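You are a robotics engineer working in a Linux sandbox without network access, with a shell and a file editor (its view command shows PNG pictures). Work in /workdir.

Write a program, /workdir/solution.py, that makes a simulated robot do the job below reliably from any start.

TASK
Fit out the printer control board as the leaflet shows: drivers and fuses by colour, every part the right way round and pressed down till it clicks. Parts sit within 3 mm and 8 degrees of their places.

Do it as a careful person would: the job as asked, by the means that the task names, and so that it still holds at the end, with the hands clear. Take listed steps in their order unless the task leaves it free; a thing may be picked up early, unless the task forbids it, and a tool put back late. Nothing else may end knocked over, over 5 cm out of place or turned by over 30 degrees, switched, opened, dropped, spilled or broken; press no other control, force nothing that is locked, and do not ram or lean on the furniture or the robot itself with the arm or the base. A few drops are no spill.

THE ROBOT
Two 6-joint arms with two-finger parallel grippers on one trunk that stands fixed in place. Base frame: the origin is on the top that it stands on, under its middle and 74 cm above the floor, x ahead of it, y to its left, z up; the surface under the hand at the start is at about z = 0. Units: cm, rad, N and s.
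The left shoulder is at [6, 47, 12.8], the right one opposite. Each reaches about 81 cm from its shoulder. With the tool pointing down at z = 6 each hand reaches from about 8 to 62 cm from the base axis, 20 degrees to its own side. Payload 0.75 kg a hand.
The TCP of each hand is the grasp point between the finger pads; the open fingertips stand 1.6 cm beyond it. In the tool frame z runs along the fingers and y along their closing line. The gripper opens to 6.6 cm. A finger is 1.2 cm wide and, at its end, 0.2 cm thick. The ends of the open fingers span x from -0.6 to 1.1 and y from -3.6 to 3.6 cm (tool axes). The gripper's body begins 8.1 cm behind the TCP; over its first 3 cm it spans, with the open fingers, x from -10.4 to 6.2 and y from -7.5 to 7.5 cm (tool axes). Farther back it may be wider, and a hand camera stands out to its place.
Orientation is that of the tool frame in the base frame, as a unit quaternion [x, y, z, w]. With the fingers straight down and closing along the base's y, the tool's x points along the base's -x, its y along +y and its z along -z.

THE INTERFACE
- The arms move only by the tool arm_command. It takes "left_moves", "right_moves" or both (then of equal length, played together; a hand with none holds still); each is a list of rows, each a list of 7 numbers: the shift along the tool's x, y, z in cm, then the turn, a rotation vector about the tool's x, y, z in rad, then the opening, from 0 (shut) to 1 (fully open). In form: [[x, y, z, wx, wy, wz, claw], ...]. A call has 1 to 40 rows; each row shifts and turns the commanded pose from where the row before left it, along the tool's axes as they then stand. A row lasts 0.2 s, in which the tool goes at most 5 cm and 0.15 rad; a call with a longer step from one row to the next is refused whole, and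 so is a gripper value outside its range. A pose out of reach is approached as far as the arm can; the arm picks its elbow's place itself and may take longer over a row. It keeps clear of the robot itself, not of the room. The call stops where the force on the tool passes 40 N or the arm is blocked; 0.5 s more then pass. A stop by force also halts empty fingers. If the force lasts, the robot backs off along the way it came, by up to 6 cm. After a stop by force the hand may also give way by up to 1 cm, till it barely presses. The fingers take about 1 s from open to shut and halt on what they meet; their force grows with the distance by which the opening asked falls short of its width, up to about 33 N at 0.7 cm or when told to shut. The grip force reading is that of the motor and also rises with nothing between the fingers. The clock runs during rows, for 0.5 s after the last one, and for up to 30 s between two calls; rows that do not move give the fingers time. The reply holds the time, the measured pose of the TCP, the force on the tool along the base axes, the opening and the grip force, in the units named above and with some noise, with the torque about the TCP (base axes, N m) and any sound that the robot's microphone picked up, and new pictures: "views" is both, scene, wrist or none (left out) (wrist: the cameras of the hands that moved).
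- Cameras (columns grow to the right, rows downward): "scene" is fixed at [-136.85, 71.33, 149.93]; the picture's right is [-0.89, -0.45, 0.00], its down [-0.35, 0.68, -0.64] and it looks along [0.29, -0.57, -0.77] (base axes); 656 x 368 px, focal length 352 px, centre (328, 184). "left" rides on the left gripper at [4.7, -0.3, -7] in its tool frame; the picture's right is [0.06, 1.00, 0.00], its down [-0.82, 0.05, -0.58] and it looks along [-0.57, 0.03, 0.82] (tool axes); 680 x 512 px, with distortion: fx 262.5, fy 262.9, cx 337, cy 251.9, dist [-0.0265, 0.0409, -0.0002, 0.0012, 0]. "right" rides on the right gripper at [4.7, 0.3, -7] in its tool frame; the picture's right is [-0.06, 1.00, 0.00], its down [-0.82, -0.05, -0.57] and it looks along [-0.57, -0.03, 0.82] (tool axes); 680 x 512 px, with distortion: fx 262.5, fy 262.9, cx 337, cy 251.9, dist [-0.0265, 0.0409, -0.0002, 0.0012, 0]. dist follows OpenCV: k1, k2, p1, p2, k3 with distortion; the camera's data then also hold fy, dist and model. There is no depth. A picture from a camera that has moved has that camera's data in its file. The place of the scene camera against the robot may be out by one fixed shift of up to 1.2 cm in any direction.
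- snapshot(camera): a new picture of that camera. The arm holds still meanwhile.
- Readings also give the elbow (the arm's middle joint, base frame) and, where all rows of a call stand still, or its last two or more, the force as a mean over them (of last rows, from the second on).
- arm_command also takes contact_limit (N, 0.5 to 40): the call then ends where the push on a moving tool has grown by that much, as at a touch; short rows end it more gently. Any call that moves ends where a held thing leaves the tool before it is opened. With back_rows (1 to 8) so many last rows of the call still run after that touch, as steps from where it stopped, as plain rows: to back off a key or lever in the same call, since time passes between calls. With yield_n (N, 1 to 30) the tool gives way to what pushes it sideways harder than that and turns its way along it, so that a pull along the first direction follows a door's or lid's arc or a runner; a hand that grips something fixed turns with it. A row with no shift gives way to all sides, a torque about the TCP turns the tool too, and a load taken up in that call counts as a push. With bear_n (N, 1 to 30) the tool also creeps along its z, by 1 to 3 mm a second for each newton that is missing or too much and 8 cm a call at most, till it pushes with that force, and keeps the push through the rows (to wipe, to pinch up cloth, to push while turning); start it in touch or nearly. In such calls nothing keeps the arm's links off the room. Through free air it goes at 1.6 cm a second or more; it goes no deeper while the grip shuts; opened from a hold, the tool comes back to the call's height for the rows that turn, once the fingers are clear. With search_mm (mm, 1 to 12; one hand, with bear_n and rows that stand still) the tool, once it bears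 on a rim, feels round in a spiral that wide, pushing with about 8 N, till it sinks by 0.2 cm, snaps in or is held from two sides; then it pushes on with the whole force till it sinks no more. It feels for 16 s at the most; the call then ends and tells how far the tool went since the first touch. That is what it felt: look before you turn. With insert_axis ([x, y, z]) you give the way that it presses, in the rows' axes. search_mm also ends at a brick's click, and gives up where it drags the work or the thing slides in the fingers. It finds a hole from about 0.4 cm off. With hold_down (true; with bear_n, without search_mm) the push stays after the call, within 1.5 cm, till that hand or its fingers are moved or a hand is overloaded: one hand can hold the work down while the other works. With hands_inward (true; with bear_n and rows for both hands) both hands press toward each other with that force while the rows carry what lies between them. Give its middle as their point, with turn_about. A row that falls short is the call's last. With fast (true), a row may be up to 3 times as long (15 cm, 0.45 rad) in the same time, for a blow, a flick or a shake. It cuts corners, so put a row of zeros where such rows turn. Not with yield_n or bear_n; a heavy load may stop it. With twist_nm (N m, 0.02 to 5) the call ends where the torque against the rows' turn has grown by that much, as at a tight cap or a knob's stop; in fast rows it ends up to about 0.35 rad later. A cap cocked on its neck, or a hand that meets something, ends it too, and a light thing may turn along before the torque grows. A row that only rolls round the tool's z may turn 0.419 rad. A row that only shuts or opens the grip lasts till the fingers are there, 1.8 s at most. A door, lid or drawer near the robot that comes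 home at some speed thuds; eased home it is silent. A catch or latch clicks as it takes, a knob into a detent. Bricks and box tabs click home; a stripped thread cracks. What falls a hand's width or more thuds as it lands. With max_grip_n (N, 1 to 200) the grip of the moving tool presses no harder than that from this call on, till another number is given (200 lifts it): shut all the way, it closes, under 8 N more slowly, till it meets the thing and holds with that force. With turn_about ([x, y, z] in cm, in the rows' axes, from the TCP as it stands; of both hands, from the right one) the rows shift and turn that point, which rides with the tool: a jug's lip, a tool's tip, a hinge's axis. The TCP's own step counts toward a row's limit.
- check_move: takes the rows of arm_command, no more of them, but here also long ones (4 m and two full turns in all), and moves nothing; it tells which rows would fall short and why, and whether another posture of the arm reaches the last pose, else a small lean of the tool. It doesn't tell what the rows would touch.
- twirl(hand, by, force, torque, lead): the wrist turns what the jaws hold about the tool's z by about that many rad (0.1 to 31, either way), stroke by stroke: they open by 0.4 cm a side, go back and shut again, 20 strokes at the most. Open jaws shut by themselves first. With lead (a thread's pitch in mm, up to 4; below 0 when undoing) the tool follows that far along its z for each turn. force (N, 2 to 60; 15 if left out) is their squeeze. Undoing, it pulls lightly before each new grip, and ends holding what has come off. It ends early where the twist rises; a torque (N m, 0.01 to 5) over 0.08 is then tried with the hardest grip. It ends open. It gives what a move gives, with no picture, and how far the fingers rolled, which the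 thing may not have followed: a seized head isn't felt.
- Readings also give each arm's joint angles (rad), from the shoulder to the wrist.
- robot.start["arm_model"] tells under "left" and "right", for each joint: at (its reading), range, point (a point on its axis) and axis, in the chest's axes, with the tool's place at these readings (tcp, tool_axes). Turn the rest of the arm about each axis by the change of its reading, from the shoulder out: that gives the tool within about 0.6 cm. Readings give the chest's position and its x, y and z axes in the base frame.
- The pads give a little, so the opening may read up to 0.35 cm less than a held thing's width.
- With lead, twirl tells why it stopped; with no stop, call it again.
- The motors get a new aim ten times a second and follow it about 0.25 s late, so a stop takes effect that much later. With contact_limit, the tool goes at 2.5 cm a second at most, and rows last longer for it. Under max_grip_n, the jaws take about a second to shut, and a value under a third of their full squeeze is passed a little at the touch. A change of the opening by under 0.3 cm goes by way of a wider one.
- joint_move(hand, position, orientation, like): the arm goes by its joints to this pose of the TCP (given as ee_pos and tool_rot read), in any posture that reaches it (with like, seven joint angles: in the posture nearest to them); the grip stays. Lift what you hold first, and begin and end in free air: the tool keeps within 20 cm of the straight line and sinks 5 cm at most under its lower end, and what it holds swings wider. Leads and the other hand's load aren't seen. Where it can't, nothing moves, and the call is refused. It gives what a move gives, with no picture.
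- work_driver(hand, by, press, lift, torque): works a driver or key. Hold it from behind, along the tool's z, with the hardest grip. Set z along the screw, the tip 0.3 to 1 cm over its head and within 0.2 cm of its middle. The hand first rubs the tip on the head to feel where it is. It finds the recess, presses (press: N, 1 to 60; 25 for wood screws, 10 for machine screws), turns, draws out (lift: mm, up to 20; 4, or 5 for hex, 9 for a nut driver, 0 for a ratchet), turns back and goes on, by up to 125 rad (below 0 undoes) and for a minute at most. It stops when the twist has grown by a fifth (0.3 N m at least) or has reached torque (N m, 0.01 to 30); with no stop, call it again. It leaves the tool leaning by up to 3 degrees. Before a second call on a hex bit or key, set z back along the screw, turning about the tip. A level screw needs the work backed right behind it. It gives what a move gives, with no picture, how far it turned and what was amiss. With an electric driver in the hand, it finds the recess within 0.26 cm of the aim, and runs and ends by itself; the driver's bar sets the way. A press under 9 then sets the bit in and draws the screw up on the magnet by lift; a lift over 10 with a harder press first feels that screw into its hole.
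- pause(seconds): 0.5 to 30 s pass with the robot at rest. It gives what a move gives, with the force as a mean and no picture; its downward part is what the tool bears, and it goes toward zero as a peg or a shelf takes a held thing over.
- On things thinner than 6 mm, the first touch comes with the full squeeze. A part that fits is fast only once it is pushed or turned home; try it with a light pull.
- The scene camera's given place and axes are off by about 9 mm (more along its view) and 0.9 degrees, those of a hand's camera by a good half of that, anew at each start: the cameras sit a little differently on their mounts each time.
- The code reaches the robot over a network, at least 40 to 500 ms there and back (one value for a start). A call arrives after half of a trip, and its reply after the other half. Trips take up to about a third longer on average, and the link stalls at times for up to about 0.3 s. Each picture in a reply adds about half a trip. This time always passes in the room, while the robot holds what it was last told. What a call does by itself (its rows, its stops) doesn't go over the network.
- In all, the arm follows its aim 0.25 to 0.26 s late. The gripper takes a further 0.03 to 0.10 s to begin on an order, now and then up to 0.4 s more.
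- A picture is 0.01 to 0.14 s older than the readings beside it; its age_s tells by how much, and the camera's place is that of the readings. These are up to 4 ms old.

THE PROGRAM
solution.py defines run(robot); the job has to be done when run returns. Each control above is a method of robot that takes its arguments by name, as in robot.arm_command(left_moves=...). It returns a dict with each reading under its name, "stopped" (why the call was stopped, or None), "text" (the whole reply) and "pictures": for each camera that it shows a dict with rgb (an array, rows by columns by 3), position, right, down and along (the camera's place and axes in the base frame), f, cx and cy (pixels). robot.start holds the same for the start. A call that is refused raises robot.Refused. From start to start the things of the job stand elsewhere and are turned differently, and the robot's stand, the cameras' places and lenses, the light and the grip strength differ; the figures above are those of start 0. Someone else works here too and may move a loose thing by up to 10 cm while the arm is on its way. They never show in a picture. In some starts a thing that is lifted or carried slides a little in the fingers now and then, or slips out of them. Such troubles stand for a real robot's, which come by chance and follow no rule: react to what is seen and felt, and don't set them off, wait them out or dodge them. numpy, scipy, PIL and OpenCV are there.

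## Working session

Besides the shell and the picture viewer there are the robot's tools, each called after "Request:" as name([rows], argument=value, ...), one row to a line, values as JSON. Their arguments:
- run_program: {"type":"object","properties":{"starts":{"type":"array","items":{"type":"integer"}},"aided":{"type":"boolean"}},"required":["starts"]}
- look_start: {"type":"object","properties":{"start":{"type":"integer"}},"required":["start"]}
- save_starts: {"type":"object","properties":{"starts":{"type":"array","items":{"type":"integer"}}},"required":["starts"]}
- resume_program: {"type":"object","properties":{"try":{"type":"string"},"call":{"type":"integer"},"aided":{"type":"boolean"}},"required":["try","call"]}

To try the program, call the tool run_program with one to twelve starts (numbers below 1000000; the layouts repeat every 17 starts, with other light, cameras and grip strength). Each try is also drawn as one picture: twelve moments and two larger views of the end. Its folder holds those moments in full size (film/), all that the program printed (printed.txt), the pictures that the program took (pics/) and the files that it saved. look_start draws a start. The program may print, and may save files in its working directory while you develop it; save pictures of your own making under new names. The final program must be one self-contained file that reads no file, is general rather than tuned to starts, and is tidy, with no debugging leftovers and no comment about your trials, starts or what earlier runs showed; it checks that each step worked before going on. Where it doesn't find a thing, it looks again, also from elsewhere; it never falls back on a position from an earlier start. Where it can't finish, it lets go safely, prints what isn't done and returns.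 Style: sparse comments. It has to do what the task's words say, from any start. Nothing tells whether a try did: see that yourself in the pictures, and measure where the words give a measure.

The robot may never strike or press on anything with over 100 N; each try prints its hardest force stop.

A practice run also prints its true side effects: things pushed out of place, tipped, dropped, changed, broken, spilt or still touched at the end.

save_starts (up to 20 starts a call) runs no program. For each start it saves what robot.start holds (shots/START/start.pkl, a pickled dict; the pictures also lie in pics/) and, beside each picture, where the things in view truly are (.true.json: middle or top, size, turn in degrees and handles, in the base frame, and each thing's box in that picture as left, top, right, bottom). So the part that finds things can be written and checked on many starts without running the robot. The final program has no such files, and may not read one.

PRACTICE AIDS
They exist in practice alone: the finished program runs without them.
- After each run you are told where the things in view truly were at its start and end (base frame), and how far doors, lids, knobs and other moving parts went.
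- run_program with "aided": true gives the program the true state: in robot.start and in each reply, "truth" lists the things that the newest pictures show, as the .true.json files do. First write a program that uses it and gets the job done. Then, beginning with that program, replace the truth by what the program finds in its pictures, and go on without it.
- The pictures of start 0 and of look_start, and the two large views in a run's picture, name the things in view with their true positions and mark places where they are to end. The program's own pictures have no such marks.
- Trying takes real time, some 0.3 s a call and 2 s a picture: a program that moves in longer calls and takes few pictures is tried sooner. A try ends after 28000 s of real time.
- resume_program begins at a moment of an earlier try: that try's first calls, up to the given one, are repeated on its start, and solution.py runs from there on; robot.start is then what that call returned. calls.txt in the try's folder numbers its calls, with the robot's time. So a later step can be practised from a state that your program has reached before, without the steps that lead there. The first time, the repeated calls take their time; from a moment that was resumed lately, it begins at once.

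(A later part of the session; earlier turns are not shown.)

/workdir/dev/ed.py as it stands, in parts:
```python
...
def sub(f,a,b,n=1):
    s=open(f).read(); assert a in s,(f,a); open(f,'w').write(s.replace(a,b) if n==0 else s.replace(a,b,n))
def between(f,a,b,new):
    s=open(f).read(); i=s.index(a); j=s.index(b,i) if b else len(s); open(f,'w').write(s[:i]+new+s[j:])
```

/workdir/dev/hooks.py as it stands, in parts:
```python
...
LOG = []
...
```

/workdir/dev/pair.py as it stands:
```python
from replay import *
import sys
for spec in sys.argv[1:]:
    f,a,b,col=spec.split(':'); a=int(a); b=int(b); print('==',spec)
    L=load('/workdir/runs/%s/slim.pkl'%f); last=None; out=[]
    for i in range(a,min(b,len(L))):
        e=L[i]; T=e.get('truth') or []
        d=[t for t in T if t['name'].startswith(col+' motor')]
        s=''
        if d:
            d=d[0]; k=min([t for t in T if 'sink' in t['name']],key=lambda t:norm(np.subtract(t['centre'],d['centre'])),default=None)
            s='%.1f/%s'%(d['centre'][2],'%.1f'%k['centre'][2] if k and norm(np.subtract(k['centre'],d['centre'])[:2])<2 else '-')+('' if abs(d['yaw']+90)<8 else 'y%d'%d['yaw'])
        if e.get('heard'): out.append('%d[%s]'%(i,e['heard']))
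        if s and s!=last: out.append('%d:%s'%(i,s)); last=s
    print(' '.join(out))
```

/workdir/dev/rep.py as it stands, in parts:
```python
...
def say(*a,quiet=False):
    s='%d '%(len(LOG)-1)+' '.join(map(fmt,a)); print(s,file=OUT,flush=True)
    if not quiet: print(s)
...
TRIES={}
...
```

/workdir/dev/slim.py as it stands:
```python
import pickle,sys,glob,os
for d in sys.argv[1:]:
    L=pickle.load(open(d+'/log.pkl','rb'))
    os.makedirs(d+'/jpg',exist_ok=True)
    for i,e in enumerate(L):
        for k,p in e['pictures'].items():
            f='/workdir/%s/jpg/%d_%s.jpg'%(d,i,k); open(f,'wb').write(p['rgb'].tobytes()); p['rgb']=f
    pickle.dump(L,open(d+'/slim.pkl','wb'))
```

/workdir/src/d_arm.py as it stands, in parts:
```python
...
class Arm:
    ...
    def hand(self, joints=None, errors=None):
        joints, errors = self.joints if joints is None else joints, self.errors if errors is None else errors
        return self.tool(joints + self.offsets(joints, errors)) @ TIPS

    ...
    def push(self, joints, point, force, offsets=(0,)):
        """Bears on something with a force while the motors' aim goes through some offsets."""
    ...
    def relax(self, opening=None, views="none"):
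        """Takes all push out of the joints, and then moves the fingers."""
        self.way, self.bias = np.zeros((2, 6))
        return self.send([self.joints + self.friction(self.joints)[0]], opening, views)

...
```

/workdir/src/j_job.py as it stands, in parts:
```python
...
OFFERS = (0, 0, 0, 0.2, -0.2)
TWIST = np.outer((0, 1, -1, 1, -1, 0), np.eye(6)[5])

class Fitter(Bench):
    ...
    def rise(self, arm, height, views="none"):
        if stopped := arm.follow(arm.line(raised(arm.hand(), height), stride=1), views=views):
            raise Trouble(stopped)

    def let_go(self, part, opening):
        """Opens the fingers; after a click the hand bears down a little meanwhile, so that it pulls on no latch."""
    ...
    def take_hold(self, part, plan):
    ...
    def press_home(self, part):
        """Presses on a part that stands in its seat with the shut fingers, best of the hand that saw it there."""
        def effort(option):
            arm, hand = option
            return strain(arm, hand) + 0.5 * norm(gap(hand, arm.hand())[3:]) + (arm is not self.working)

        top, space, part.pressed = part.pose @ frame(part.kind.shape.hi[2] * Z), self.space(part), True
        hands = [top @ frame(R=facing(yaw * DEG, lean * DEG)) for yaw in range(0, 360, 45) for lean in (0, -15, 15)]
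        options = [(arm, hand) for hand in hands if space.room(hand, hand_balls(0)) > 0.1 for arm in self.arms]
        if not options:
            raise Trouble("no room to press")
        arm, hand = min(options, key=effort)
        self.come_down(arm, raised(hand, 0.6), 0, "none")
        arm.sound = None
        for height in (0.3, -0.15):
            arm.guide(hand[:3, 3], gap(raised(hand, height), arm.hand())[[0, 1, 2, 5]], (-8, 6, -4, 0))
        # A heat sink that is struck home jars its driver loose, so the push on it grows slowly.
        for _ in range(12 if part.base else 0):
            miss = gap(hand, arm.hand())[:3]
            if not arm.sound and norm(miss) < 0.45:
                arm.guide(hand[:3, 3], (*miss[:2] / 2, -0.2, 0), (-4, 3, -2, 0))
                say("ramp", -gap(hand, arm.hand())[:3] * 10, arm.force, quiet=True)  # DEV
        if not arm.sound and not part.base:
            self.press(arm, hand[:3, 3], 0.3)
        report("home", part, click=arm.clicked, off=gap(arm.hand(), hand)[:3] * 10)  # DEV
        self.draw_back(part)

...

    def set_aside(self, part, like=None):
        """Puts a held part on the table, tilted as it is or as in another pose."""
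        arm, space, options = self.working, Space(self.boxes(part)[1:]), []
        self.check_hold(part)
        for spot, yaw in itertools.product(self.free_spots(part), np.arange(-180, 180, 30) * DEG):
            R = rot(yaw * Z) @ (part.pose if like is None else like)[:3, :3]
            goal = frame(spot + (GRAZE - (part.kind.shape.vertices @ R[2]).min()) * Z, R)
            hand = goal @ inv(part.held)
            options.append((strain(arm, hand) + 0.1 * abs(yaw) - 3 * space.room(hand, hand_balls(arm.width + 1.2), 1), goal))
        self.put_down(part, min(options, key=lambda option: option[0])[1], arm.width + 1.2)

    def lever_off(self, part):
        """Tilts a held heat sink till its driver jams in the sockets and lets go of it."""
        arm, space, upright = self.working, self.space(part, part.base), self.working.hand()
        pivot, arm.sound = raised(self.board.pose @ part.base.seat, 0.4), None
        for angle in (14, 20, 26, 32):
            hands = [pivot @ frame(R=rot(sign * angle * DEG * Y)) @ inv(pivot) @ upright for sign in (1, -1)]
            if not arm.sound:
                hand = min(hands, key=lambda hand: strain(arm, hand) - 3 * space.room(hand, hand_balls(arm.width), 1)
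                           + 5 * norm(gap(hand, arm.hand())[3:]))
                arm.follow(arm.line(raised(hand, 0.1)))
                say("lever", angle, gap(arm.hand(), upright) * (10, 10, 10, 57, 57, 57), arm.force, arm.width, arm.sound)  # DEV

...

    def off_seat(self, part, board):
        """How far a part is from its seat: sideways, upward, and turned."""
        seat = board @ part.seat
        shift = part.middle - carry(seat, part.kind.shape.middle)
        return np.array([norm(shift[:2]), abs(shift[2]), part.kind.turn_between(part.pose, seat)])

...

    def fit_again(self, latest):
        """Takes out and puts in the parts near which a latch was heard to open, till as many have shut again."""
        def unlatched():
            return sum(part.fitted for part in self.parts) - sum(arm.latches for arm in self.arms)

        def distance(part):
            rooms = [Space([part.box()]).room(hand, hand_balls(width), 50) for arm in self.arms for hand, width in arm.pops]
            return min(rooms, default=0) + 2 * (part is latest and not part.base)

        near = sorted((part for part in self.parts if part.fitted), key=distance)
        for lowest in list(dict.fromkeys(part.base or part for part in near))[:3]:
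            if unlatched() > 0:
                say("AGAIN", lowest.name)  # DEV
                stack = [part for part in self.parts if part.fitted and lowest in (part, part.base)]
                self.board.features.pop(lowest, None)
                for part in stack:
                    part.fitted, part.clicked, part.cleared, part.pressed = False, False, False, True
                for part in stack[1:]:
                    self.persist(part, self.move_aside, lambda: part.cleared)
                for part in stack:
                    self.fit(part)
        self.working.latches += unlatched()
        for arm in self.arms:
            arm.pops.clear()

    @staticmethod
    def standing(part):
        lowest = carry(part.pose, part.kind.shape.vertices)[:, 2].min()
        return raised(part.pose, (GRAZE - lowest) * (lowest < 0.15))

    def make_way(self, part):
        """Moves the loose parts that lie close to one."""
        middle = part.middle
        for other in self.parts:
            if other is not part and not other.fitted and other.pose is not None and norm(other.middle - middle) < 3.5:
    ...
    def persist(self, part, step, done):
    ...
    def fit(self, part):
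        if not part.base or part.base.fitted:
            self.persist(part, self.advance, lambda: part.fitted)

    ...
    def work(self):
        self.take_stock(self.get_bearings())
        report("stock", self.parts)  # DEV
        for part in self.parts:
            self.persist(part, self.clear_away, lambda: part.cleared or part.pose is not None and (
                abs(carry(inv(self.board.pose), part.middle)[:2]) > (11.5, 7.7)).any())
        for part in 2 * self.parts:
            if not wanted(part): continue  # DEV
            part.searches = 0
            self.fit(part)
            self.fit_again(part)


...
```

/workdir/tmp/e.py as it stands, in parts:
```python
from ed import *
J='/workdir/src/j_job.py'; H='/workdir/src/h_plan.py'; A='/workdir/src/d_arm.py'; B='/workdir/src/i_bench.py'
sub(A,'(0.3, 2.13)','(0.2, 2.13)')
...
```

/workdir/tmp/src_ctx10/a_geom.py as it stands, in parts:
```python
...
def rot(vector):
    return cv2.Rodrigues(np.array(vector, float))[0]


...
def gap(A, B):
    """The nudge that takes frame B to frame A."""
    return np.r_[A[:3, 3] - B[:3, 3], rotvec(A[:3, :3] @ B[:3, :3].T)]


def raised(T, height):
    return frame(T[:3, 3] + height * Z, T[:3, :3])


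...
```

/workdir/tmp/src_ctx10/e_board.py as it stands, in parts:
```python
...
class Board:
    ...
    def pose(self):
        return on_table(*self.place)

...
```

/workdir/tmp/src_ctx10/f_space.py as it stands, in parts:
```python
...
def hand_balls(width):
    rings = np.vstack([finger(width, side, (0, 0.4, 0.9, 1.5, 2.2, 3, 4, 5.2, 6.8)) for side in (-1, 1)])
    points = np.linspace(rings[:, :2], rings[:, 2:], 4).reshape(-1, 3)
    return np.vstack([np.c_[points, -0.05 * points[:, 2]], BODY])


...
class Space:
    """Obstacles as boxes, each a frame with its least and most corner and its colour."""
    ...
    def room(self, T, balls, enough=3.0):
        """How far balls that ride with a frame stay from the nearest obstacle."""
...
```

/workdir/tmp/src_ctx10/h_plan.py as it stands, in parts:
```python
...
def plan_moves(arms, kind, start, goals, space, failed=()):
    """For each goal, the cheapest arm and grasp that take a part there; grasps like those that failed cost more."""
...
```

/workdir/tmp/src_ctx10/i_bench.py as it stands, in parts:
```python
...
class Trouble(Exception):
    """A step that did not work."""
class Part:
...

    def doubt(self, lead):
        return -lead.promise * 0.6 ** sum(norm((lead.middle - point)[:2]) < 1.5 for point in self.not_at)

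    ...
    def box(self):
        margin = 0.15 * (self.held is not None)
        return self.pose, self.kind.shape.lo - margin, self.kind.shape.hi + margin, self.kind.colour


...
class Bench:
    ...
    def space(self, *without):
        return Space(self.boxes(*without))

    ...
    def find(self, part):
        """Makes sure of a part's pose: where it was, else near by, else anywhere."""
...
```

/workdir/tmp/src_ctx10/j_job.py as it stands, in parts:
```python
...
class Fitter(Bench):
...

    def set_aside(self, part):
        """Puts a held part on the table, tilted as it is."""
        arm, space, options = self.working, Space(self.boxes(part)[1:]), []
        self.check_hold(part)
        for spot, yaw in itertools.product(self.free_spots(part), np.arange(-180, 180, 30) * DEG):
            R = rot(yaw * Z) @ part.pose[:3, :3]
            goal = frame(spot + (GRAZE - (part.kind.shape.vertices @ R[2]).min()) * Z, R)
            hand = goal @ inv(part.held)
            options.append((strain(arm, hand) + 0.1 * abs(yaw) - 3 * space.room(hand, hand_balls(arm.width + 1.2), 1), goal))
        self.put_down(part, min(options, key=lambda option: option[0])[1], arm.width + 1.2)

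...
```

Request:
run_program(starts=[53,54,55,47,51,50], aided=true)

```text
start 53: the program ran to its end; ended at 256 s after 87 calls; force stops 0; side effects: pb sink1 is still touched; picture: runs/032_start53/film.png
truly, at the start (base frame, cm): purple motor driver middle [24.4, 25.9, 0.6], turned 135.0 degrees; red motor driver middle [38.0, 2.2, 0.6], turned 167.0 degrees; yellow motor driver middle [38.5, 17.6, 0.6], turned 25.0 degrees; pink motor driver middle [26.3, 13.6, 1.2], turned -90.0 degrees; brown fuse middle [25.2, -17.1, 0.9], turned -69.0 degrees; blue fuse middle [25.3, -0.7, 1.7], turned 62.0 degrees; wide terminal plug middle [39.3, -2.1, 1.2], turned -51.0 degrees; relay middle [36.3, -7.2, 1.5], turned 19.0 degrees; radio module middle [26.0, -35.9, 0.8], turned 77.0 degrees; memory card middle [21.1, 18.6, 2.2], turned -90.0 degrees; memory stick middle [21.1, 13.2, 2.9], turned -90.0 degrees; heat sink middle [41.1, 11.2, 0.8], turned 42.0 degrees; heat sink middle [30.7, -32.3, 0.8], turned -65.0 degrees; heat sink middle [33.8, 3.7, 0.8], turned -112.0 degrees; leaflet middle [53.9, -13.8, 13.3], turned -88.0 degrees; fuse holder middle [29.2, -22.3, 0.7], turned -91.0 degrees
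truly, at the end (base frame, cm): purple motor driver middle [27.1, 4.0, 2.0], turned -90.0 degrees; red motor driver middle [38.0, 2.2, 0.6], turned 167.0 degrees; yellow motor driver middle [38.5, 17.6, 0.6], turned 25.0 degrees; pink motor driver middle [26.3, 13.6, 1.2], turned -90.0 degrees; brown fuse middle [25.2, -17.1, 0.9], turned -69.0 degrees; red fuse middle [3.4, -16.3, 0.3], turned 6.0 degrees; blue fuse middle [25.3, -0.7, 1.7], turned 62.0 degrees; wide terminal plug middle [39.3, -2.1, 1.2], turned -51.0 degrees; relay middle [36.3, -7.2, 1.5], turned 19.0 degrees; radio module middle [26.0, -35.9, 0.8], turned 77.0 degrees; memory card middle [21.1, 18.6, 2.2], turned -90.0 degrees; heat sink middle [12.1, 14.0, 0.8], turned -171.0 degrees; heat sink middle [27.3, 4.2, 5.2], turned 89.0 degrees; heat sink middle [30.7, -32.3, 0.8], turned -65.0 degrees; heat sink middle [33.8, 3.7, 0.8], turned -112.0 degrees; driver holder middle [26.7, 16.0, 0.9], turned -90.0 degrees
23 board [24.3 -3.3 -89.6] 6
77 left [0.0 0.0 0.0 0.0 0.0 0.0] [-1.0 1.0 -0.1] 1.83 2
78 sh 12 -3 [0.4 2.5 0.4 0.4 0.2 0.2] [4.5 -21.6 0.9] 1.83 0
80 tw 12 [-0.4 0.0 0.8 -0.2 -0.1 9.4] [1.7 -2.8 7.8] 1.84 1
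81 tw -12 [0.0 -0.3 -0.5 -0.2 0.1 -9.4] [2.9 -5.4 9.6] 1.84 1
82 tw 22 [-1.2 -0.6 -0.6 -0.3 -0.2 18.1] [1.1 -2.0 6.7] 1.96 1
83 tw -22 [-0.8 -0.1 -1.3 -0.1 0.3 -17.9] [-1.8 4.0 6.1] 1.95 1
84 tw 34 [-2.8 1.6 -0.5 0.2 0.1 33.4] [0.0 -0.7 8.3] 1.83 1
87 up [0.5 1.7 19.2 -0.0 -0.0 0.4] [1.0 -2.7 -8.0] 1.83 0
calls 88 pics 44 real 596 cpu 106

start 54: the program ran to its end; ended at 241 s after 92 calls; force stops 2, the hardest at 40 N; side effects: pb sink1 is still touched; picture: runs/032_start54/film.png
truly, at the start (base frame, cm): purple motor driver middle [25.8, 19.8, 0.6], turned -11.0 degrees; red motor driver middle [28.9, 10.5, 1.2], turned -109.0 degrees; yellow motor driver middle [33.3, 16.6, 1.0], turned 29.0 degrees; pink motor driver middle [24.8, 4.9, 0.6], turned 103.0 degrees; red fuse middle [18.2, -29.7, 0.6], turned 0.0 degrees; wide terminal plug middle [31.5, -5.2, 1.4], turned 164.0 degrees; relay middle [35.3, -37.4, 1.5], turned 151.0 degrees; radio module middle [43.2, -20.2, 0.8], turned -126.0 degrees; memory stick middle [21.1, 8.2, 2.9], turned -90.0 degrees; heat sink middle [42.1, 14.6, 0.8], turned -5.0 degrees; heat sink middle [36.2, -8.9, 0.8], turned -165.0 degrees; heat sink middle [35.2, -0.3, 0.8], turned -120.0 degrees; heat sink middle [44.5, -30.9, 0.8], turned -77.0 degrees; driver holder middle [26.7, 11.0, 0.9], turned -90.0 degrees; retaining cap middle [33.2, 25.5, 0.8], turned -90.0 degrees; fuse holder middle [26.7, -28.3, 0.7], turned -90.0 degrees
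truly, at the end (base frame, cm): purple motor driver middle [27.1, -1.0, 3.9], turned -89.0 degrees; red motor driver middle [28.9, 10.5, 1.2], turned -109.0 degrees; pink motor driver middle [24.8, 4.9, 0.6], turned 103.0 degrees; brown fuse middle [7.8, -29.0, 0.3], turned -50.0 degrees; blue fuse middle [12.5, -17.2, 0.3], turned -6.0 degrees; wide terminal plug middle [31.5, -5.2, 1.4], turned 164.0 degrees; narrow terminal plug middle [13.4, -3.9, 0.8], turned 14.0 degrees; memory card middle [21.1, 13.6, 2.2], turned -90.0 degrees; heat sink middle [27.1, -1.0, 5.0], turned -89.0 degrees; driver holder middle [26.7, 11.0, 0.9], turned -90.0 degrees; drive yoke middle [19.7, 24.8, 1.2], turned -90.0 degrees; bearing bridge middle [31.0, 50.3, 1.6], turned -90.0 degrees; fuse holder middle [26.7, -28.3, 0.7], turned -90.0 degrees; leaflet middle [57.7, -12.2, 13.3], turned -90.0 degrees; leaflet middle [55.6, 51.0, 13.3], turned -90.0 degrees
23 board [24.3 -8.8 -90.2] 6
77 right [0.0 0.0 0.0 0.0 0.0 0.0] [-0.1 -2.1 0.4] 1.82 1
78 sh 12 -3 [0.1 -1.6 0.3 -0.3 0.2 0.0] [3.9 21.7 0.4] 1.82 1
79 sh 20 -3 [-0.2 -2.1 0.6 -0.4 0.3 0.2] [4.1 27.9 0.8] 1.83 1
80 STOP stopped in row 2 (right hand): the force on the tool passed its limit at 40 N (the reading [0.8 1.2 0.3]
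81 sh 27 -3 [-0.3 -1.1 1.4 -0.2 0.2 0.3] [1.7 2.5 0.0] 1.79 1
82 STOP stopped in row 3 (right hand): the force on the tool passed its limit at 40 N (the reading [0.1 -0.4 1.6]
83 sh 33 -3 [0.1 -1.3 5.3 0.1 0.2 0.3] [-1.2 -1.7 -1.8] 1.82 1
85 tw 12 [-0.1 0.0 4.5 0.5 -0.2 -9.5] [-4.0 -9.5 9.6] 1.81 1
86 tw -12 [0.3 0.6 3.9 0.3 0.0 9.7] [0.7 0.3 13.0] 1.81 1
87 tw 22 [-0.5 0.3 3.5 0.6 -0.4 -18.1] [0.9 -0.5 9.4] 1.93 1
88 tw -22 [-0.4 0.3 2.4 0.1 -0.0 18.1] [-4.2 -7.1 8.1] 1.92 1
89 tw 34 [-4.2 2.3 1.9 1.0 -0.3 -30.6] [1.5 5.2 7.7] 2.08 1
92 up [-7.5 0.5 20.9 -0.3 0.3 -0.1] [1.0 1.3 -7.1] 1.79 1
calls 93 pics 38 real 569 cpu 97

start 55: the program ran to its end; ended at 237 s after 90 calls; force stops 2, the hardest at 40 N; side effects: none; picture: runs/032_start55/film.png
truly, at the start (base frame, cm): red motor driver middle [41.1, 0.1, 0.6], turned 87.0 degrees; yellow motor driver middle [36.2, 25.2, 0.6], turned 41.0 degrees; pink motor driver middle [31.3, 13.6, 1.2], turned -90.0 degrees; wide terminal plug middle [41.5, -11.2, 1.2], turned 60.0 degrees; narrow terminal plug middle [36.1, -35.0, 1.2], turned 5.0 degrees; radio module middle [27.6, -17.1, 0.8], turned -87.0 degrees; memory card middle [26.1, 18.6, 2.2], turned -90.0 degrees; memory stick middle [26.1, 13.2, 2.9], turned -90.0 degrees; heat sink middle [43.1, 22.0, 0.8], turned -41.0 degrees; heat sink middle [44.3, 13.1, 0.8], turned 82.0 degrees; driver holder middle [31.7, 16.0, 0.9], turned -90.0 degrees; retaining cap middle [38.2, 30.5, 0.8], turned -90.0 degrees; idler gear middle [31.4, 32.5, 0.8], turned -90.0 degrees; leaflet middle [57.2, -14.1, 13.3], turned -99.0 degrees; fuse holder middle [31.7, -23.3, 0.7], turned -90.0 degrees; spur gear middle [38.7, 37.5, 0.6], turned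 -90.0 degrees
truly, at the end (base frame, cm): purple motor driver middle [32.1, 4.0, 2.0], turned -92.0 degrees; red motor driver middle [41.1, 0.1, 0.6], turned 87.0 degrees; yellow motor driver middle [36.2, 25.2, 0.6], turned 41.0 degrees; pink motor driver middle [31.3, 13.6, 1.2], turned -90.0 degrees; brown fuse middle [17.3, -23.6, 0.3], turned 115.0 degrees; red fuse middle [12.2, -17.2, 0.3], turned -51.0 degrees; blue fuse middle [9.4, -11.8, 0.3], turned 28.0 degrees; wide terminal plug middle [41.5, -11.2, 1.2], turned 60.0 degrees; narrow terminal plug middle [36.1, -35.0, 1.2], turned 5.0 degrees; radio module middle [27.6, -17.1, 0.8], turned -87.0 degrees; memory card middle [26.1, 18.6, 2.2], turned -90.0 degrees; heat sink middle [16.7, -8.1, 0.8], turned 68.0 degrees; heat sink middle [43.1, 22.0, 0.8], turned -41.0 degrees; heat sink middle [11.5, -21.7, 0.8], turned -31.0 degrees; heat sink middle [32.1, 4.0, 3.1], turned 89.0 degrees; driver holder middle [31.7, 16.0, 0.9], turned -90.0 degrees
23 board [28.8 -3.7 -90.1] 6
75 left [0.0 0.0 0.0 0.0 0.0 0.0] [-4.1 7.8 0.2] 1.84 1
76 sh 12 -3 [0.3 0.6 0.5 0.1 0.1 0.1] [4.5 -20.4 0.0] 1.84 1
77 sh 20 -3 [-0.0 1.0 1.0 0.1 0.2 0.1] [8.5 -32.6 0.1] 1.85 1
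78 STOP stopped in row 2 (left hand): the force on the tool passed its limit at 40 N (the readings [-0.1 0.4 0.5]
79 sh 27 -3 [0.2 0.8 1.5 -0.0 0.1 -0.1] [2.0 -2.4 -1.4] 1.83 1
80 STOP stopped in row 3 (left hand): the force on the tool passed its limit at 40 N (the readings [-1.8 0.8 1.8]
81 sh 33 -3 [0.5 0.1 10.6 -0.5 -0.0 -0.2] [5.1 -8.4 -1.6] 0.00 1
83 tw 12 [1.5 -1.0 10.0 -1.0 -0.3 11.6] [-2.2 3.3 16.9] 0.00 1
84 tw -12 [1.2 -2.5 10.0 -0.9 -0.7 -11.2] [-4.5 7.4 15.1] 0.00 1
85 tw 22 [1.4 -0.6 10.0 -0.9 -0.4 21.2] [-3.5 5.5 14.4] 0.00 1
86 tw -22 [0.9 -4.2 10.1 -1.1 -0.9 -21.3] [-1.4 2.0 13.6] 0.00 1
87 tw 34 [1.6 -1.2 10.0 -1.2 -0.3 33.0] [-4.1 6.6 13.4] 0.00 1
90 up [0.3 -2.5 30.1 -1.1 -0.5 0.5] [0.8 -0.6 -8.3] 0.00 1
calls 91 pics 40 real 539 cpu 92

start 47: the program ran to its end; ended at 229 s after 77 calls; force stops 0; side effects: pb sink2 is still touched; picture: runs/032_start47/film.png
truly, at the start (base frame, cm): purple motor driver middle [32.5, 21.1, 0.6], turned 66.0 degrees; red motor driver middle [27.3, 17.4, 0.6], turned -136.0 degrees; yellow motor driver middle [45.5, 21.8, 0.6], turned 100.0 degrees; pink motor driver middle [32.2, 12.9, 0.6], turned -88.0 degrees; red fuse middle [24.6, -32.6, 0.3], turned 46.0 degrees; wide terminal plug middle [37.7, -16.1, 1.2], turned 13.0 degrees; relay middle [34.0, -35.7, 1.5], turned -109.0 degrees; radio module middle [21.4, -22.3, 1.4], turned -67.0 degrees; heat sink middle [34.0, -8.2, 0.8], turned -58.0 degrees; heat sink middle [40.4, 4.2, 0.8], turned 58.0 degrees; heat sink middle [43.4, -1.6, 0.8], turned 117.0 degrees; retaining cap middle [33.2, 30.5, 0.8], turned -90.0 degrees; fuse holder middle [26.7, -23.3, 0.7], turned -90.0 degrees; idler gear middle [26.4, 32.5,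 0.8], turned -90.0 degrees; spur gear middle [33.7, 37.5, 0.6], turned -90.0 degrees; leaflet middle [56.6, -4.7, 13.3], turned -89.0 degrees
truly, at the end (base frame, cm): purple motor driver middle [27.1, 4.0, 4.1], turned -90.0 degrees; red motor driver middle [27.3, 17.4, 0.6], turned -136.0 degrees; pink motor driver middle [32.2, 12.9, 0.6], turned -88.0 degrees; heat sink middle [34.0, -8.2, 0.8], turned -58.0 degrees; heat sink middle [40.4, 4.2, 0.8], turned 58.0 degrees; heat sink middle [27.1, 4.0, 5.1], turned 90.0 degrees; driver holder middle [14.2, 18.5, 0.9], turned -68.0 degrees; idler gear middle [26.4, 32.5, 0.8], turned -90.0 degrees; fuse holder middle [26.7, -23.3, 0.7], turned -90.0 degrees; bearing bridge middle [31.0, 55.3, 1.6], turned -90.0 degrees; leaflet middle [56.6, -4.7, 13.3], turned -89.0 degrees; shaft holder middle [38.2, 63.5, 0.9], turned -90.0 degrees; leaflet middle [55.5, 56.0, 13.3], turned -90.0 degrees
23 board [24.1 -3.1 -89.1] 6
75 right [0.0 0.0 0.0 0.0 0.0 0.0] [2.0 5.3 -0.6] 1.88 0
77 up [1.2 0.1 20.3 0.1 -0.1 -0.1] [2.0 3.9 -7.3] 1.88 1
calls 78 pics 38 real 516 cpu 97

start 51: the program ran to its end; ended at 226 s after 79 calls; force stops 0; side effects: pb sink2 is still touched; picture: runs/032_start51/film.png
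truly, at the start (base frame, cm): purple motor driver middle [31.4, 22.4, 0.6], turned 54.0 degrees; red motor driver middle [42.1, -1.6, 0.6], turned -96.0 degrees; yellow motor driver middle [42.4, 23.0, 0.6], turned 6.0 degrees; pink motor driver middle [30.6, 6.0, 0.6], turned -95.0 degrees; blue fuse middle [27.0, -15.3, 1.7], turned -154.0 degrees; narrow terminal plug middle [40.2, -37.9, 1.2], turned -37.0 degrees; radio module middle [32.3, -34.1, 0.8], turned -179.0 degrees; memory card middle [26.6, 16.8, 2.2], turned -96.0 degrees; memory stick middle [26.0, 11.4, 2.9], turned -96.0 degrees; heat sink middle [42.0, 3.3, 0.8], turned 69.0 degrees; heat sink middle [32.6, -29.9, 0.8], turned 82.0 degrees; heat sink middle [43.7, -32.3, 0.8], turned 65.0 degrees; driver holder middle [31.9, 13.6, 0.9], turned -96.0 degrees; retaining cap middle [38.2, 25.5, 0.8], turned -90.0 degrees; drive yoke middle [24.7, 24.8, 1.2], turned -90.0 degrees; idler gear middle [31.4, 27.5, 0.8], turned -90.0 degrees
truly, at the end (base frame, cm): purple motor driver middle [32.0, -1.1, 4.1], turned -90.0 degrees; red motor driver middle [42.1, -1.6, 0.6], turned -96.0 degrees; yellow motor driver middle [42.4, 23.0, 0.6], turned 6.0 degrees; pink motor driver middle [30.6, 6.0, 0.6], turned -95.0 degrees; brown fuse middle [11.3, -23.5, 0.5], turned -7.0 degrees; red fuse middle [12.4, -20.6, 0.9], turned -24.0 degrees; blue fuse middle [27.0, -15.3, 1.7], turned -154.0 degrees; wide terminal plug middle [18.4, -6.6, 1.2], turned -120.0 degrees; heat sink middle [8.5, 5.9, 0.8], turned -97.0 degrees; heat sink middle [32.0, -1.1, 5.1], turned -90.0 degrees; driver holder middle [31.9, 13.6, 0.9], turned -96.0 degrees; large gear middle [24.2, 33.0, 0.8], turned -90.0 degrees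; leaflet middle [56.8, 0.8, 13.3], turned -90.0 degrees; bearing bridge middle [36.0, 50.3, 1.6], turned -90.0 degrees; fuse holder middle [19.2, -26.3, 0.7], turned -97.0 degrees; shaft holder middle [43.2, 58.5, 0.9], turned -90.0 degrees
23 board [29.2 -8.5 -89.8] 7
77 right [0.0 0.0 0.0 0.0 0.0 0.0] [-0.3 -0.6 0.2] 1.84 0
79 up [-0.2 -0.4 20.5 0.3 0.2 -0.1] [0.2 0.5 -6.8] 1.84 1
calls 80 pics 38 real 521 cpu 99

start 50: the program ran to its end; ended at 326 s after 119 calls; force stops 0; side effects: pb sink2 is still touched; picture: runs/032_start50/film.png
truly, at the start (base frame, cm): red motor driver middle [31.7, 13.6, 1.2], turned -90.0 degrees; yellow motor driver middle [35.1, 18.0, 1.0], turned -66.0 degrees; pink motor driver middle [35.3, 4.9, 0.6], turned -135.0 degrees; blue fuse middle [21.6, -21.5, 0.6], turned 0.0 degrees; wide terminal plug middle [10.4, -7.8, 1.2], turned -89.0 degrees; narrow terminal plug middle [35.7, -25.5, 1.8], turned 29.0 degrees; relay middle [22.3, -13.9, 2.1], turned -159.0 degrees; radio module middle [41.7, -15.1, 0.8], turned -153.0 degrees; heat sink middle [35.8, -0.1, 0.8], turned -31.0 degrees; heat sink middle [40.1, -11.1, 0.8], turned 15.0 degrees; heat sink middle [34.5, -8.8, 0.8], turned -117.0 degrees; fuse holder middle [29.9, -24.1, 0.7], turned -90.0 degrees; driver holder middle [26.7, 16.0, 0.9], turned -90.0 degrees; retaining cap middle [33.2, 30.5, 0.8], turned -90.0 degrees; leaflet middle [55.5, -4.2, 13.3], turned -88.0 degrees; idler gear middle [26.4, 32.5, 0.8], turned -90.0 degrees
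truly, at the end (base frame, cm): purple motor driver middle [27.1, 4.0, 2.0], turned -90.0 degrees; red motor driver middle [31.7, 13.6, 1.2], turned -90.0 degrees; yellow motor driver middle [35.1, 18.0, 1.0], turned -66.0 degrees; pink motor driver middle [35.3, 4.9, 0.6], turned -135.0 degrees; brown fuse middle [7.7, -19.8, 0.3], turned -63.0 degrees; red fuse middle [16.1, -26.6, 0.3], turned 126.0 degrees; wide terminal plug middle [10.4, -7.8, 1.2], turned -89.0 degrees; narrow terminal plug middle [35.7, -25.5, 1.8], turned 29.0 degrees; radio module middle [41.7, -15.1, 0.8], turned -153.0 degrees; memory stick middle [21.1, 13.2, 2.9], turned -90.0 degrees; heat sink middle [35.8, -0.1, 0.8], turned -31.0 degrees; heat sink middle [40.1, -11.1, 0.8], turned 15.0 degrees; heat sink middle [27.1, 4.1, 5.1], turned -91.0 degrees; heat sink middle [13.7, -14.7, 0.8], turned 142.0 degrees; driver holder middle [26.7, 16.0, 0.9], turned -90.0 degrees; fuse holder middle [29.9, -24.1, 0.7], turned -90.0 degrees
23 board [23.1 -3.2 -89.8] 6
109 left [0.0 0.0 0.0 0.0 0.0 0.0] [-1.6 1.9 -0.2] 1.86 2
110 sh 12 -3 [-0.0 2.7 1.8 0.4 0.3 0.2] [6.0 -21.4 0.5] 1.86 0
112 tw 12 [0.0 -0.4 0.5 -0.0 -0.1 9.5] [-1.5 2.7 5.6] 1.86 1
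113 tw -12 [-0.4 0.2 0.5 -0.2 -0.0 -9.6] [0.4 -1.1 6.2] 1.86 1
114 tw 22 [-0.3 -0.7 -0.4 0.1 -0.2 17.9] [2.7 -1.0 7.1] 1.95 1
115 tw -22 [-2.0 0.4 -0.8 -0.3 0.4 -18.5] [-1.5 -0.8 5.5] 1.95 1
116 tw 34 [-1.4 -3.1 -0.0 0.1 -0.2 33.4] [1.4 -2.1 7.3] 1.84 1
119 up [-2.5 1.3 18.8 0.2 0.4 0.1] [0.3 -1.3 -8.2] 1.84 0
calls 120 pics 45 real 654 cpu 101
```

```bash
cd /workdir; for d in runs/032*; do ./py dev/slim.py $d; done >/dev/null; ./py dev/summ.py 032 | grep -v final | cut -c1-200; for s in 47 50 51 53 54 55; do ./py dev/pair.py 032_start$s:55:130:purple; done
```

```text
== 032_start47 L 13
  26 purpleD      E2.9 plan2.9 g1 d0/-2 * p11 OK
  44 sink purpleD E2.9 plan3.0 g1 d0/-4 r * r home OK POP POP g1 *
== 032_start50 L 16
  26 purpleD      E2.9 plan2.9 g0 d1/-1 * p11 OK
  46 sink purpleD E2.9 plan2.5 g1 d1/-3 r r r r r r r r r r r r home E3.5 plan2.1 g2 d1/-4 r * r home OK g1 POP POP * POP * POP
== 032_start51 L 0
  26 purpleD      E2.9 plan3.2 g1 d1/-2 * p11 OK
  48 sink purpleD E2.9 plan2.2 g2 d1/-5 * r home OK POP POP g1 *
== 032_start53 L 2
  26 purpleD      E-2.2 E2.9 plan2.9 g1 * d0/-1 p11 OK
  50 sink purpleD E2.5 plan2.2 g2 d1/-2 * home OK g0 POP POP * POP * POP
== 032_start54 L 3
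  26 purpleD      E2.9 plan3.1 g1 d1/-2 * p11 OK
  47 sink purpleD E2.9 plan2.2 g1 d0/-3 r * r home OK POP g0 POP * STOP STOP
== 032_start55 L 4
  26 purpleD      E2.9 plan3.0 g1 d1/-2 * p11 OK
  46 sink purpleD E2.9 plan2.2 g2 d1/-4 * home E3.6 OK POP g1 * POP STOP STOP
== 032_start47:55:130:purple
55:2.0/4.1 56:2.0/3.8 57:2.0/3.6 58:2.0/3.5 59:2.0/3.6 60:2.0/3.4 61:2.0/3.2 67:2.0/3.1 69[snap] 75[pop, pop] 76[snap] 77:4.1/5.1
== 032_start50:55:130:purple
55:2.0/4.4 56:2.0/3.6 57:2.0/3.5 59:2.0/3.4 60:2.0/3.2 66:2.0/3.1 70:2.0/3.0 73:2.0/3.1 79:2.0/3.2 88:2.0/5.6 89:2.0/5.4 90:2.0/5.3 91:2.0/4.4 92:2.0/3.7 94:2.0/3.4 95:2.0/3.2 103[snap] 103:2.0/3.1 110[pop, pop] 110:2.1/3.3 111[snap] 111:2.2/3.2 112:2.1/3.2 114:2.0/3.1y-82 115:2.0/3.1 116[pop, snap] 116:2.0/3.3 117[pop] 117:2.0/3.2 119:2.0/5.1
== 032_start51:55:130:purple
55:2.0/5.3 57:2.0/4.3 58:2.0/3.9 59:2.0/3.7 60:2.0/3.6 63:2.0/3.2 70[snap] 70:2.0/3.1 77[pop, pop] 78[snap] 79:4.1/5.1
== 032_start53:55:130:purple
55:2.0/- 57:2.0/5.3 59:2.0/4.4 60:2.0/3.8 61:2.0/3.7 63:2.0/3.5 64:2.0/3.3 65:2.0/3.2 71[snap] 71:2.0/3.1 78[pop, pop] 78:2.1/3.2 79[snap] 79:2.2/3.2 80:2.1/3.2 81:2.0/3.1 84[pop, snap] 84:2.0/3.2 85[pop] 87:2.0/5.2
== 032_start54:55:130:purple
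55:2.0/5.3 56:2.0/4.2 57:2.0/3.8 58:2.0/3.7 59:2.0/3.5 61:2.0/3.3 62:2.0/3.2 70[snap] 70:2.0/3.1 77[pop] 78[pop, snap] 79:2.1/3.1 80:2.1/3.2 82:2.0/3.1 83:2.1/3.1 84:2.0/3.1 92:3.9/5.0
== 032_start55:55:130:purple
55:2.0/4.4 56:2.0/3.9 57:2.0/3.7 60:2.0/3.6 61:2.0/3.2 67[snap] 67:2.0/3.1 70:2.0/- 73:2.0/3.1 75[pop] 76[snap, pop] 76:2.1/3.1 78:2.1/3.2 79:2.2/3.2 81:2.0/3.1 83:2.0/3.0 89:2.0/3.1
```

```bash
cd /workdir; cat > tmp/e1.py <<'E'
from ed import *
J='/workdir/src/j_job.py'
between(J,"    def lever_off(self, part):","    def off_seat(",'''    def twist_off(self, part, opening):
        """Turns a held heat sink off its driver, which would else come up with it."""
        arm, joints, start = self.working, self.working.joints, self.working.hand()
        for angle in (0.6, -0.6, 0.6, -0.6, 0):
            arm.push(joints, start[:3, 3], -6 * Z, np.outer((angle / 2, angle), ROLL))
            say("lever", angle, gap(arm.hand(), start) * (10, 10, 10, 57, 57, 57), arm.force, arm.width, part.grip)  # DEV
            if abs(arm.joints - joints)[5] > 0.5 and abs(arm.width - part.grip) < 0.07:
                return arm.relax()
        self.let_go(part, opening)
        raise Trouble("it is stuck")

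    def move_aside(self, part):
        self.find(part)
        start = self.standing(part)
        plan = plan_moves(self.arms, part.kind, start, [raised(start, 1)], self.space(part), part.failed)[0]
        self.take_hold(part, plan)
        if part.base and self.off_seat(part, self.board.pose)[0] < 0.5:
            self.twist_off(part, plan.wide)
        self.rise(plan.arm, 2.5)
        self.set_aside(part)
        part.cleared = True

''')
sub(J,'''    def set_aside(self, part, like=None):
        """Puts a held part on the table, tilted as it is or as in another pose."""''','''    def set_aside(self, part):
        """Puts a held part on the table, tilted as it is."""''')
sub(J,"R = rot(yaw * Z) @ (part.pose if like is None else like)[:3, :3]","R = rot(yaw * Z) @ part.pose[:3, :3]")
sub(J,"TWIST = np.outer((0, 1, -1, 1, -1, 0), np.eye(6)[5])","ROLL = np.eye(6)[5]\nTWIST = np.outer((0, 1, -1, 1, -1, 0), ROLL)")
between(J,"    def fit_again(self, latest):","    @staticmethod\n    def standing",'''    def unlatched(self):
        """How many more parts count as fitted than latches were heard to shut and not to open."""
        return sum(part.fitted for part in self.parts) - sum(arm.latches for arm in self.arms)

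    def refit(self, lowest):
        """Takes a part out and puts it in again; a driver does not latch under its heat sink."""
        sink = next((part for part in self.parts if part.base is lowest and part.fitted), None)
        if sink:
            sink.loosen()
            self.persist(sink, self.move_aside, lambda: sink.cleared)
            if not sink.cleared:
                return
        lowest.loosen()
        lowest.clicked = self.unlatched() < 0
        self.board.features.pop(lowest)
        for part in filter(None, (lowest, sink)):
            self.fit(part)

    def mend_latches(self, latest):
        """Refits the parts near which a latch was heard to open, till as many have shut again."""
        def distance(part):
            rooms = [Space([part.box()]).room(hand, hand_balls(width), 50) for arm in self.arms for hand, width in arm.pops]
            return min(rooms, default=0) + 2 * (part is latest and not part.base)

        near = sorted((part for part in self.parts if part.fitted), key=distance)
        for lowest in list(dict.fromkeys(part.base or part for part in near))[:3]:
            if self.unlatched() > 0:
                say("AGAIN", lowest.name)  # DEV
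                self.refit(lowest)
        if self.unlatched() > 0:
            print(f"A latch near the {near[0].name} was heard to open and not to shut again.")
        self.working.latches += self.unlatched()
        for arm in self.arms:
            arm.pops.clear()

''')
sub(J,"            self.fit_again(part)","            self.mend_latches(part)\n            extra(self, part)  # DEV")
sub('/workdir/src/i_bench.py',"    def doubt(self, lead):","""    def loosen(self):
        self.fitted, self.clicked, self.cleared, self.pressed = False, False, False, True

    def doubt(self, lead):""")
E
./py tmp/e1.py; cat >> dev/rep.py <<'E'
def extra(F,part): pass
E
cat > tmp/x4.py <<'E'
DONE=[]
def extra(F,part):
    k=int(abs(LOG[0]['left_ee_pos'][0])*100)%4
    if part is F.parts[4+min(k+1,3)] and F.parts[4+k].fitted and not DONE:
        DONE.append(1); say('FORCED',F.parts[k].name); F.refit(F.parts[k]); say('UNLATCHED',F.unlatched())
        if not F.parts[4+k].fitted: raise RuntimeError('spoilt')
        F.mend_latches(part)
def give_up(part):
    TRIES[part]=TRIES.get(part,0)+1
    return TRIES[part]>10 or part.searches>1
E
./py dev/build.py dev/hooks.py dev/rep.py tmp/x4.py; grep -n "ramp" runs/032_start50/out.txt | head -12 | cut -c1-80; grep -n "features" src/*.py
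```

```text
30:67 ramp [-1.6 0.5 -1.1] [-3.3 -6.3 7.0]
31:68 ramp [-1.2 1.7 -0.9] [-1.8 -2.8 8.4]
32:69 ramp [-0.6 1.2 -1.2] [-5.8 -16.6 7.1]
33:70 ramp [1.3 1.4 -0.9] [-2.7 -7.9 10.1]
34:71 ramp [1.4 1.1 -1.1] [-3.2 -12.9 9.7]
35:72 ramp [1.3 1.4 -1.2] [-2.7 -2.7 14.8]
36:73 ramp [0.9 1.5 -1.3] [-3.0 -9.1 14.1]
37:74 ramp [-0.7 1.5 -1.2] [-4.1 -13.5 14.0]
38:75 ramp [-1.7 2.1 -1.7] [1.1 7.1 21.0]
39:76 ramp [-1.7 2.1 -1.8] [-3.8 -8.3 18.7]
40:77 ramp [-2.0 1.6 -1.7] [-4.2 -6.5 19.9]
41:78 ramp [-1.9 1.4 -1.7] [-5.7 -11.4 19.8]
src/e_board.py:9:        self.features = {shape: shape for shape in (*SOCKETS.values(), *CHIPS)}
src/e_board.py:38:        shapes = list(self.features.values())
src/i_bench.py:284:        for owner, shape in self.board.features.items():
src/j_job.py:310:        self.board.features.pop(part.base or SOCKETS[part.name], None)
src/j_job.py:312:            self.board.features[part] = part.kind.shape.moved(part.seat)
src/j_job.py:329:        self.board.features.pop(lowest)
```

```bash
cd /workdir; sed -i 's/self.board.features.pop(lowest)/self.board.features.pop(lowest, None)/; s/range(12 if part.base else 0)/range(9 if part.base else 0)/' src/j_job.py; ./py dev/build.py && ./py dev/lint.py; ./py dev/build.py dev/hooks.py dev/rep.py tmp/x4.py; free -m | head -2
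```

```text
unused {'run'}
attrs? {'update', 'append'}
lines 2213 longest 132
               total        used        free      shared  buff/cache   available
Mem:            3984         410        3268          13         572        3573
```

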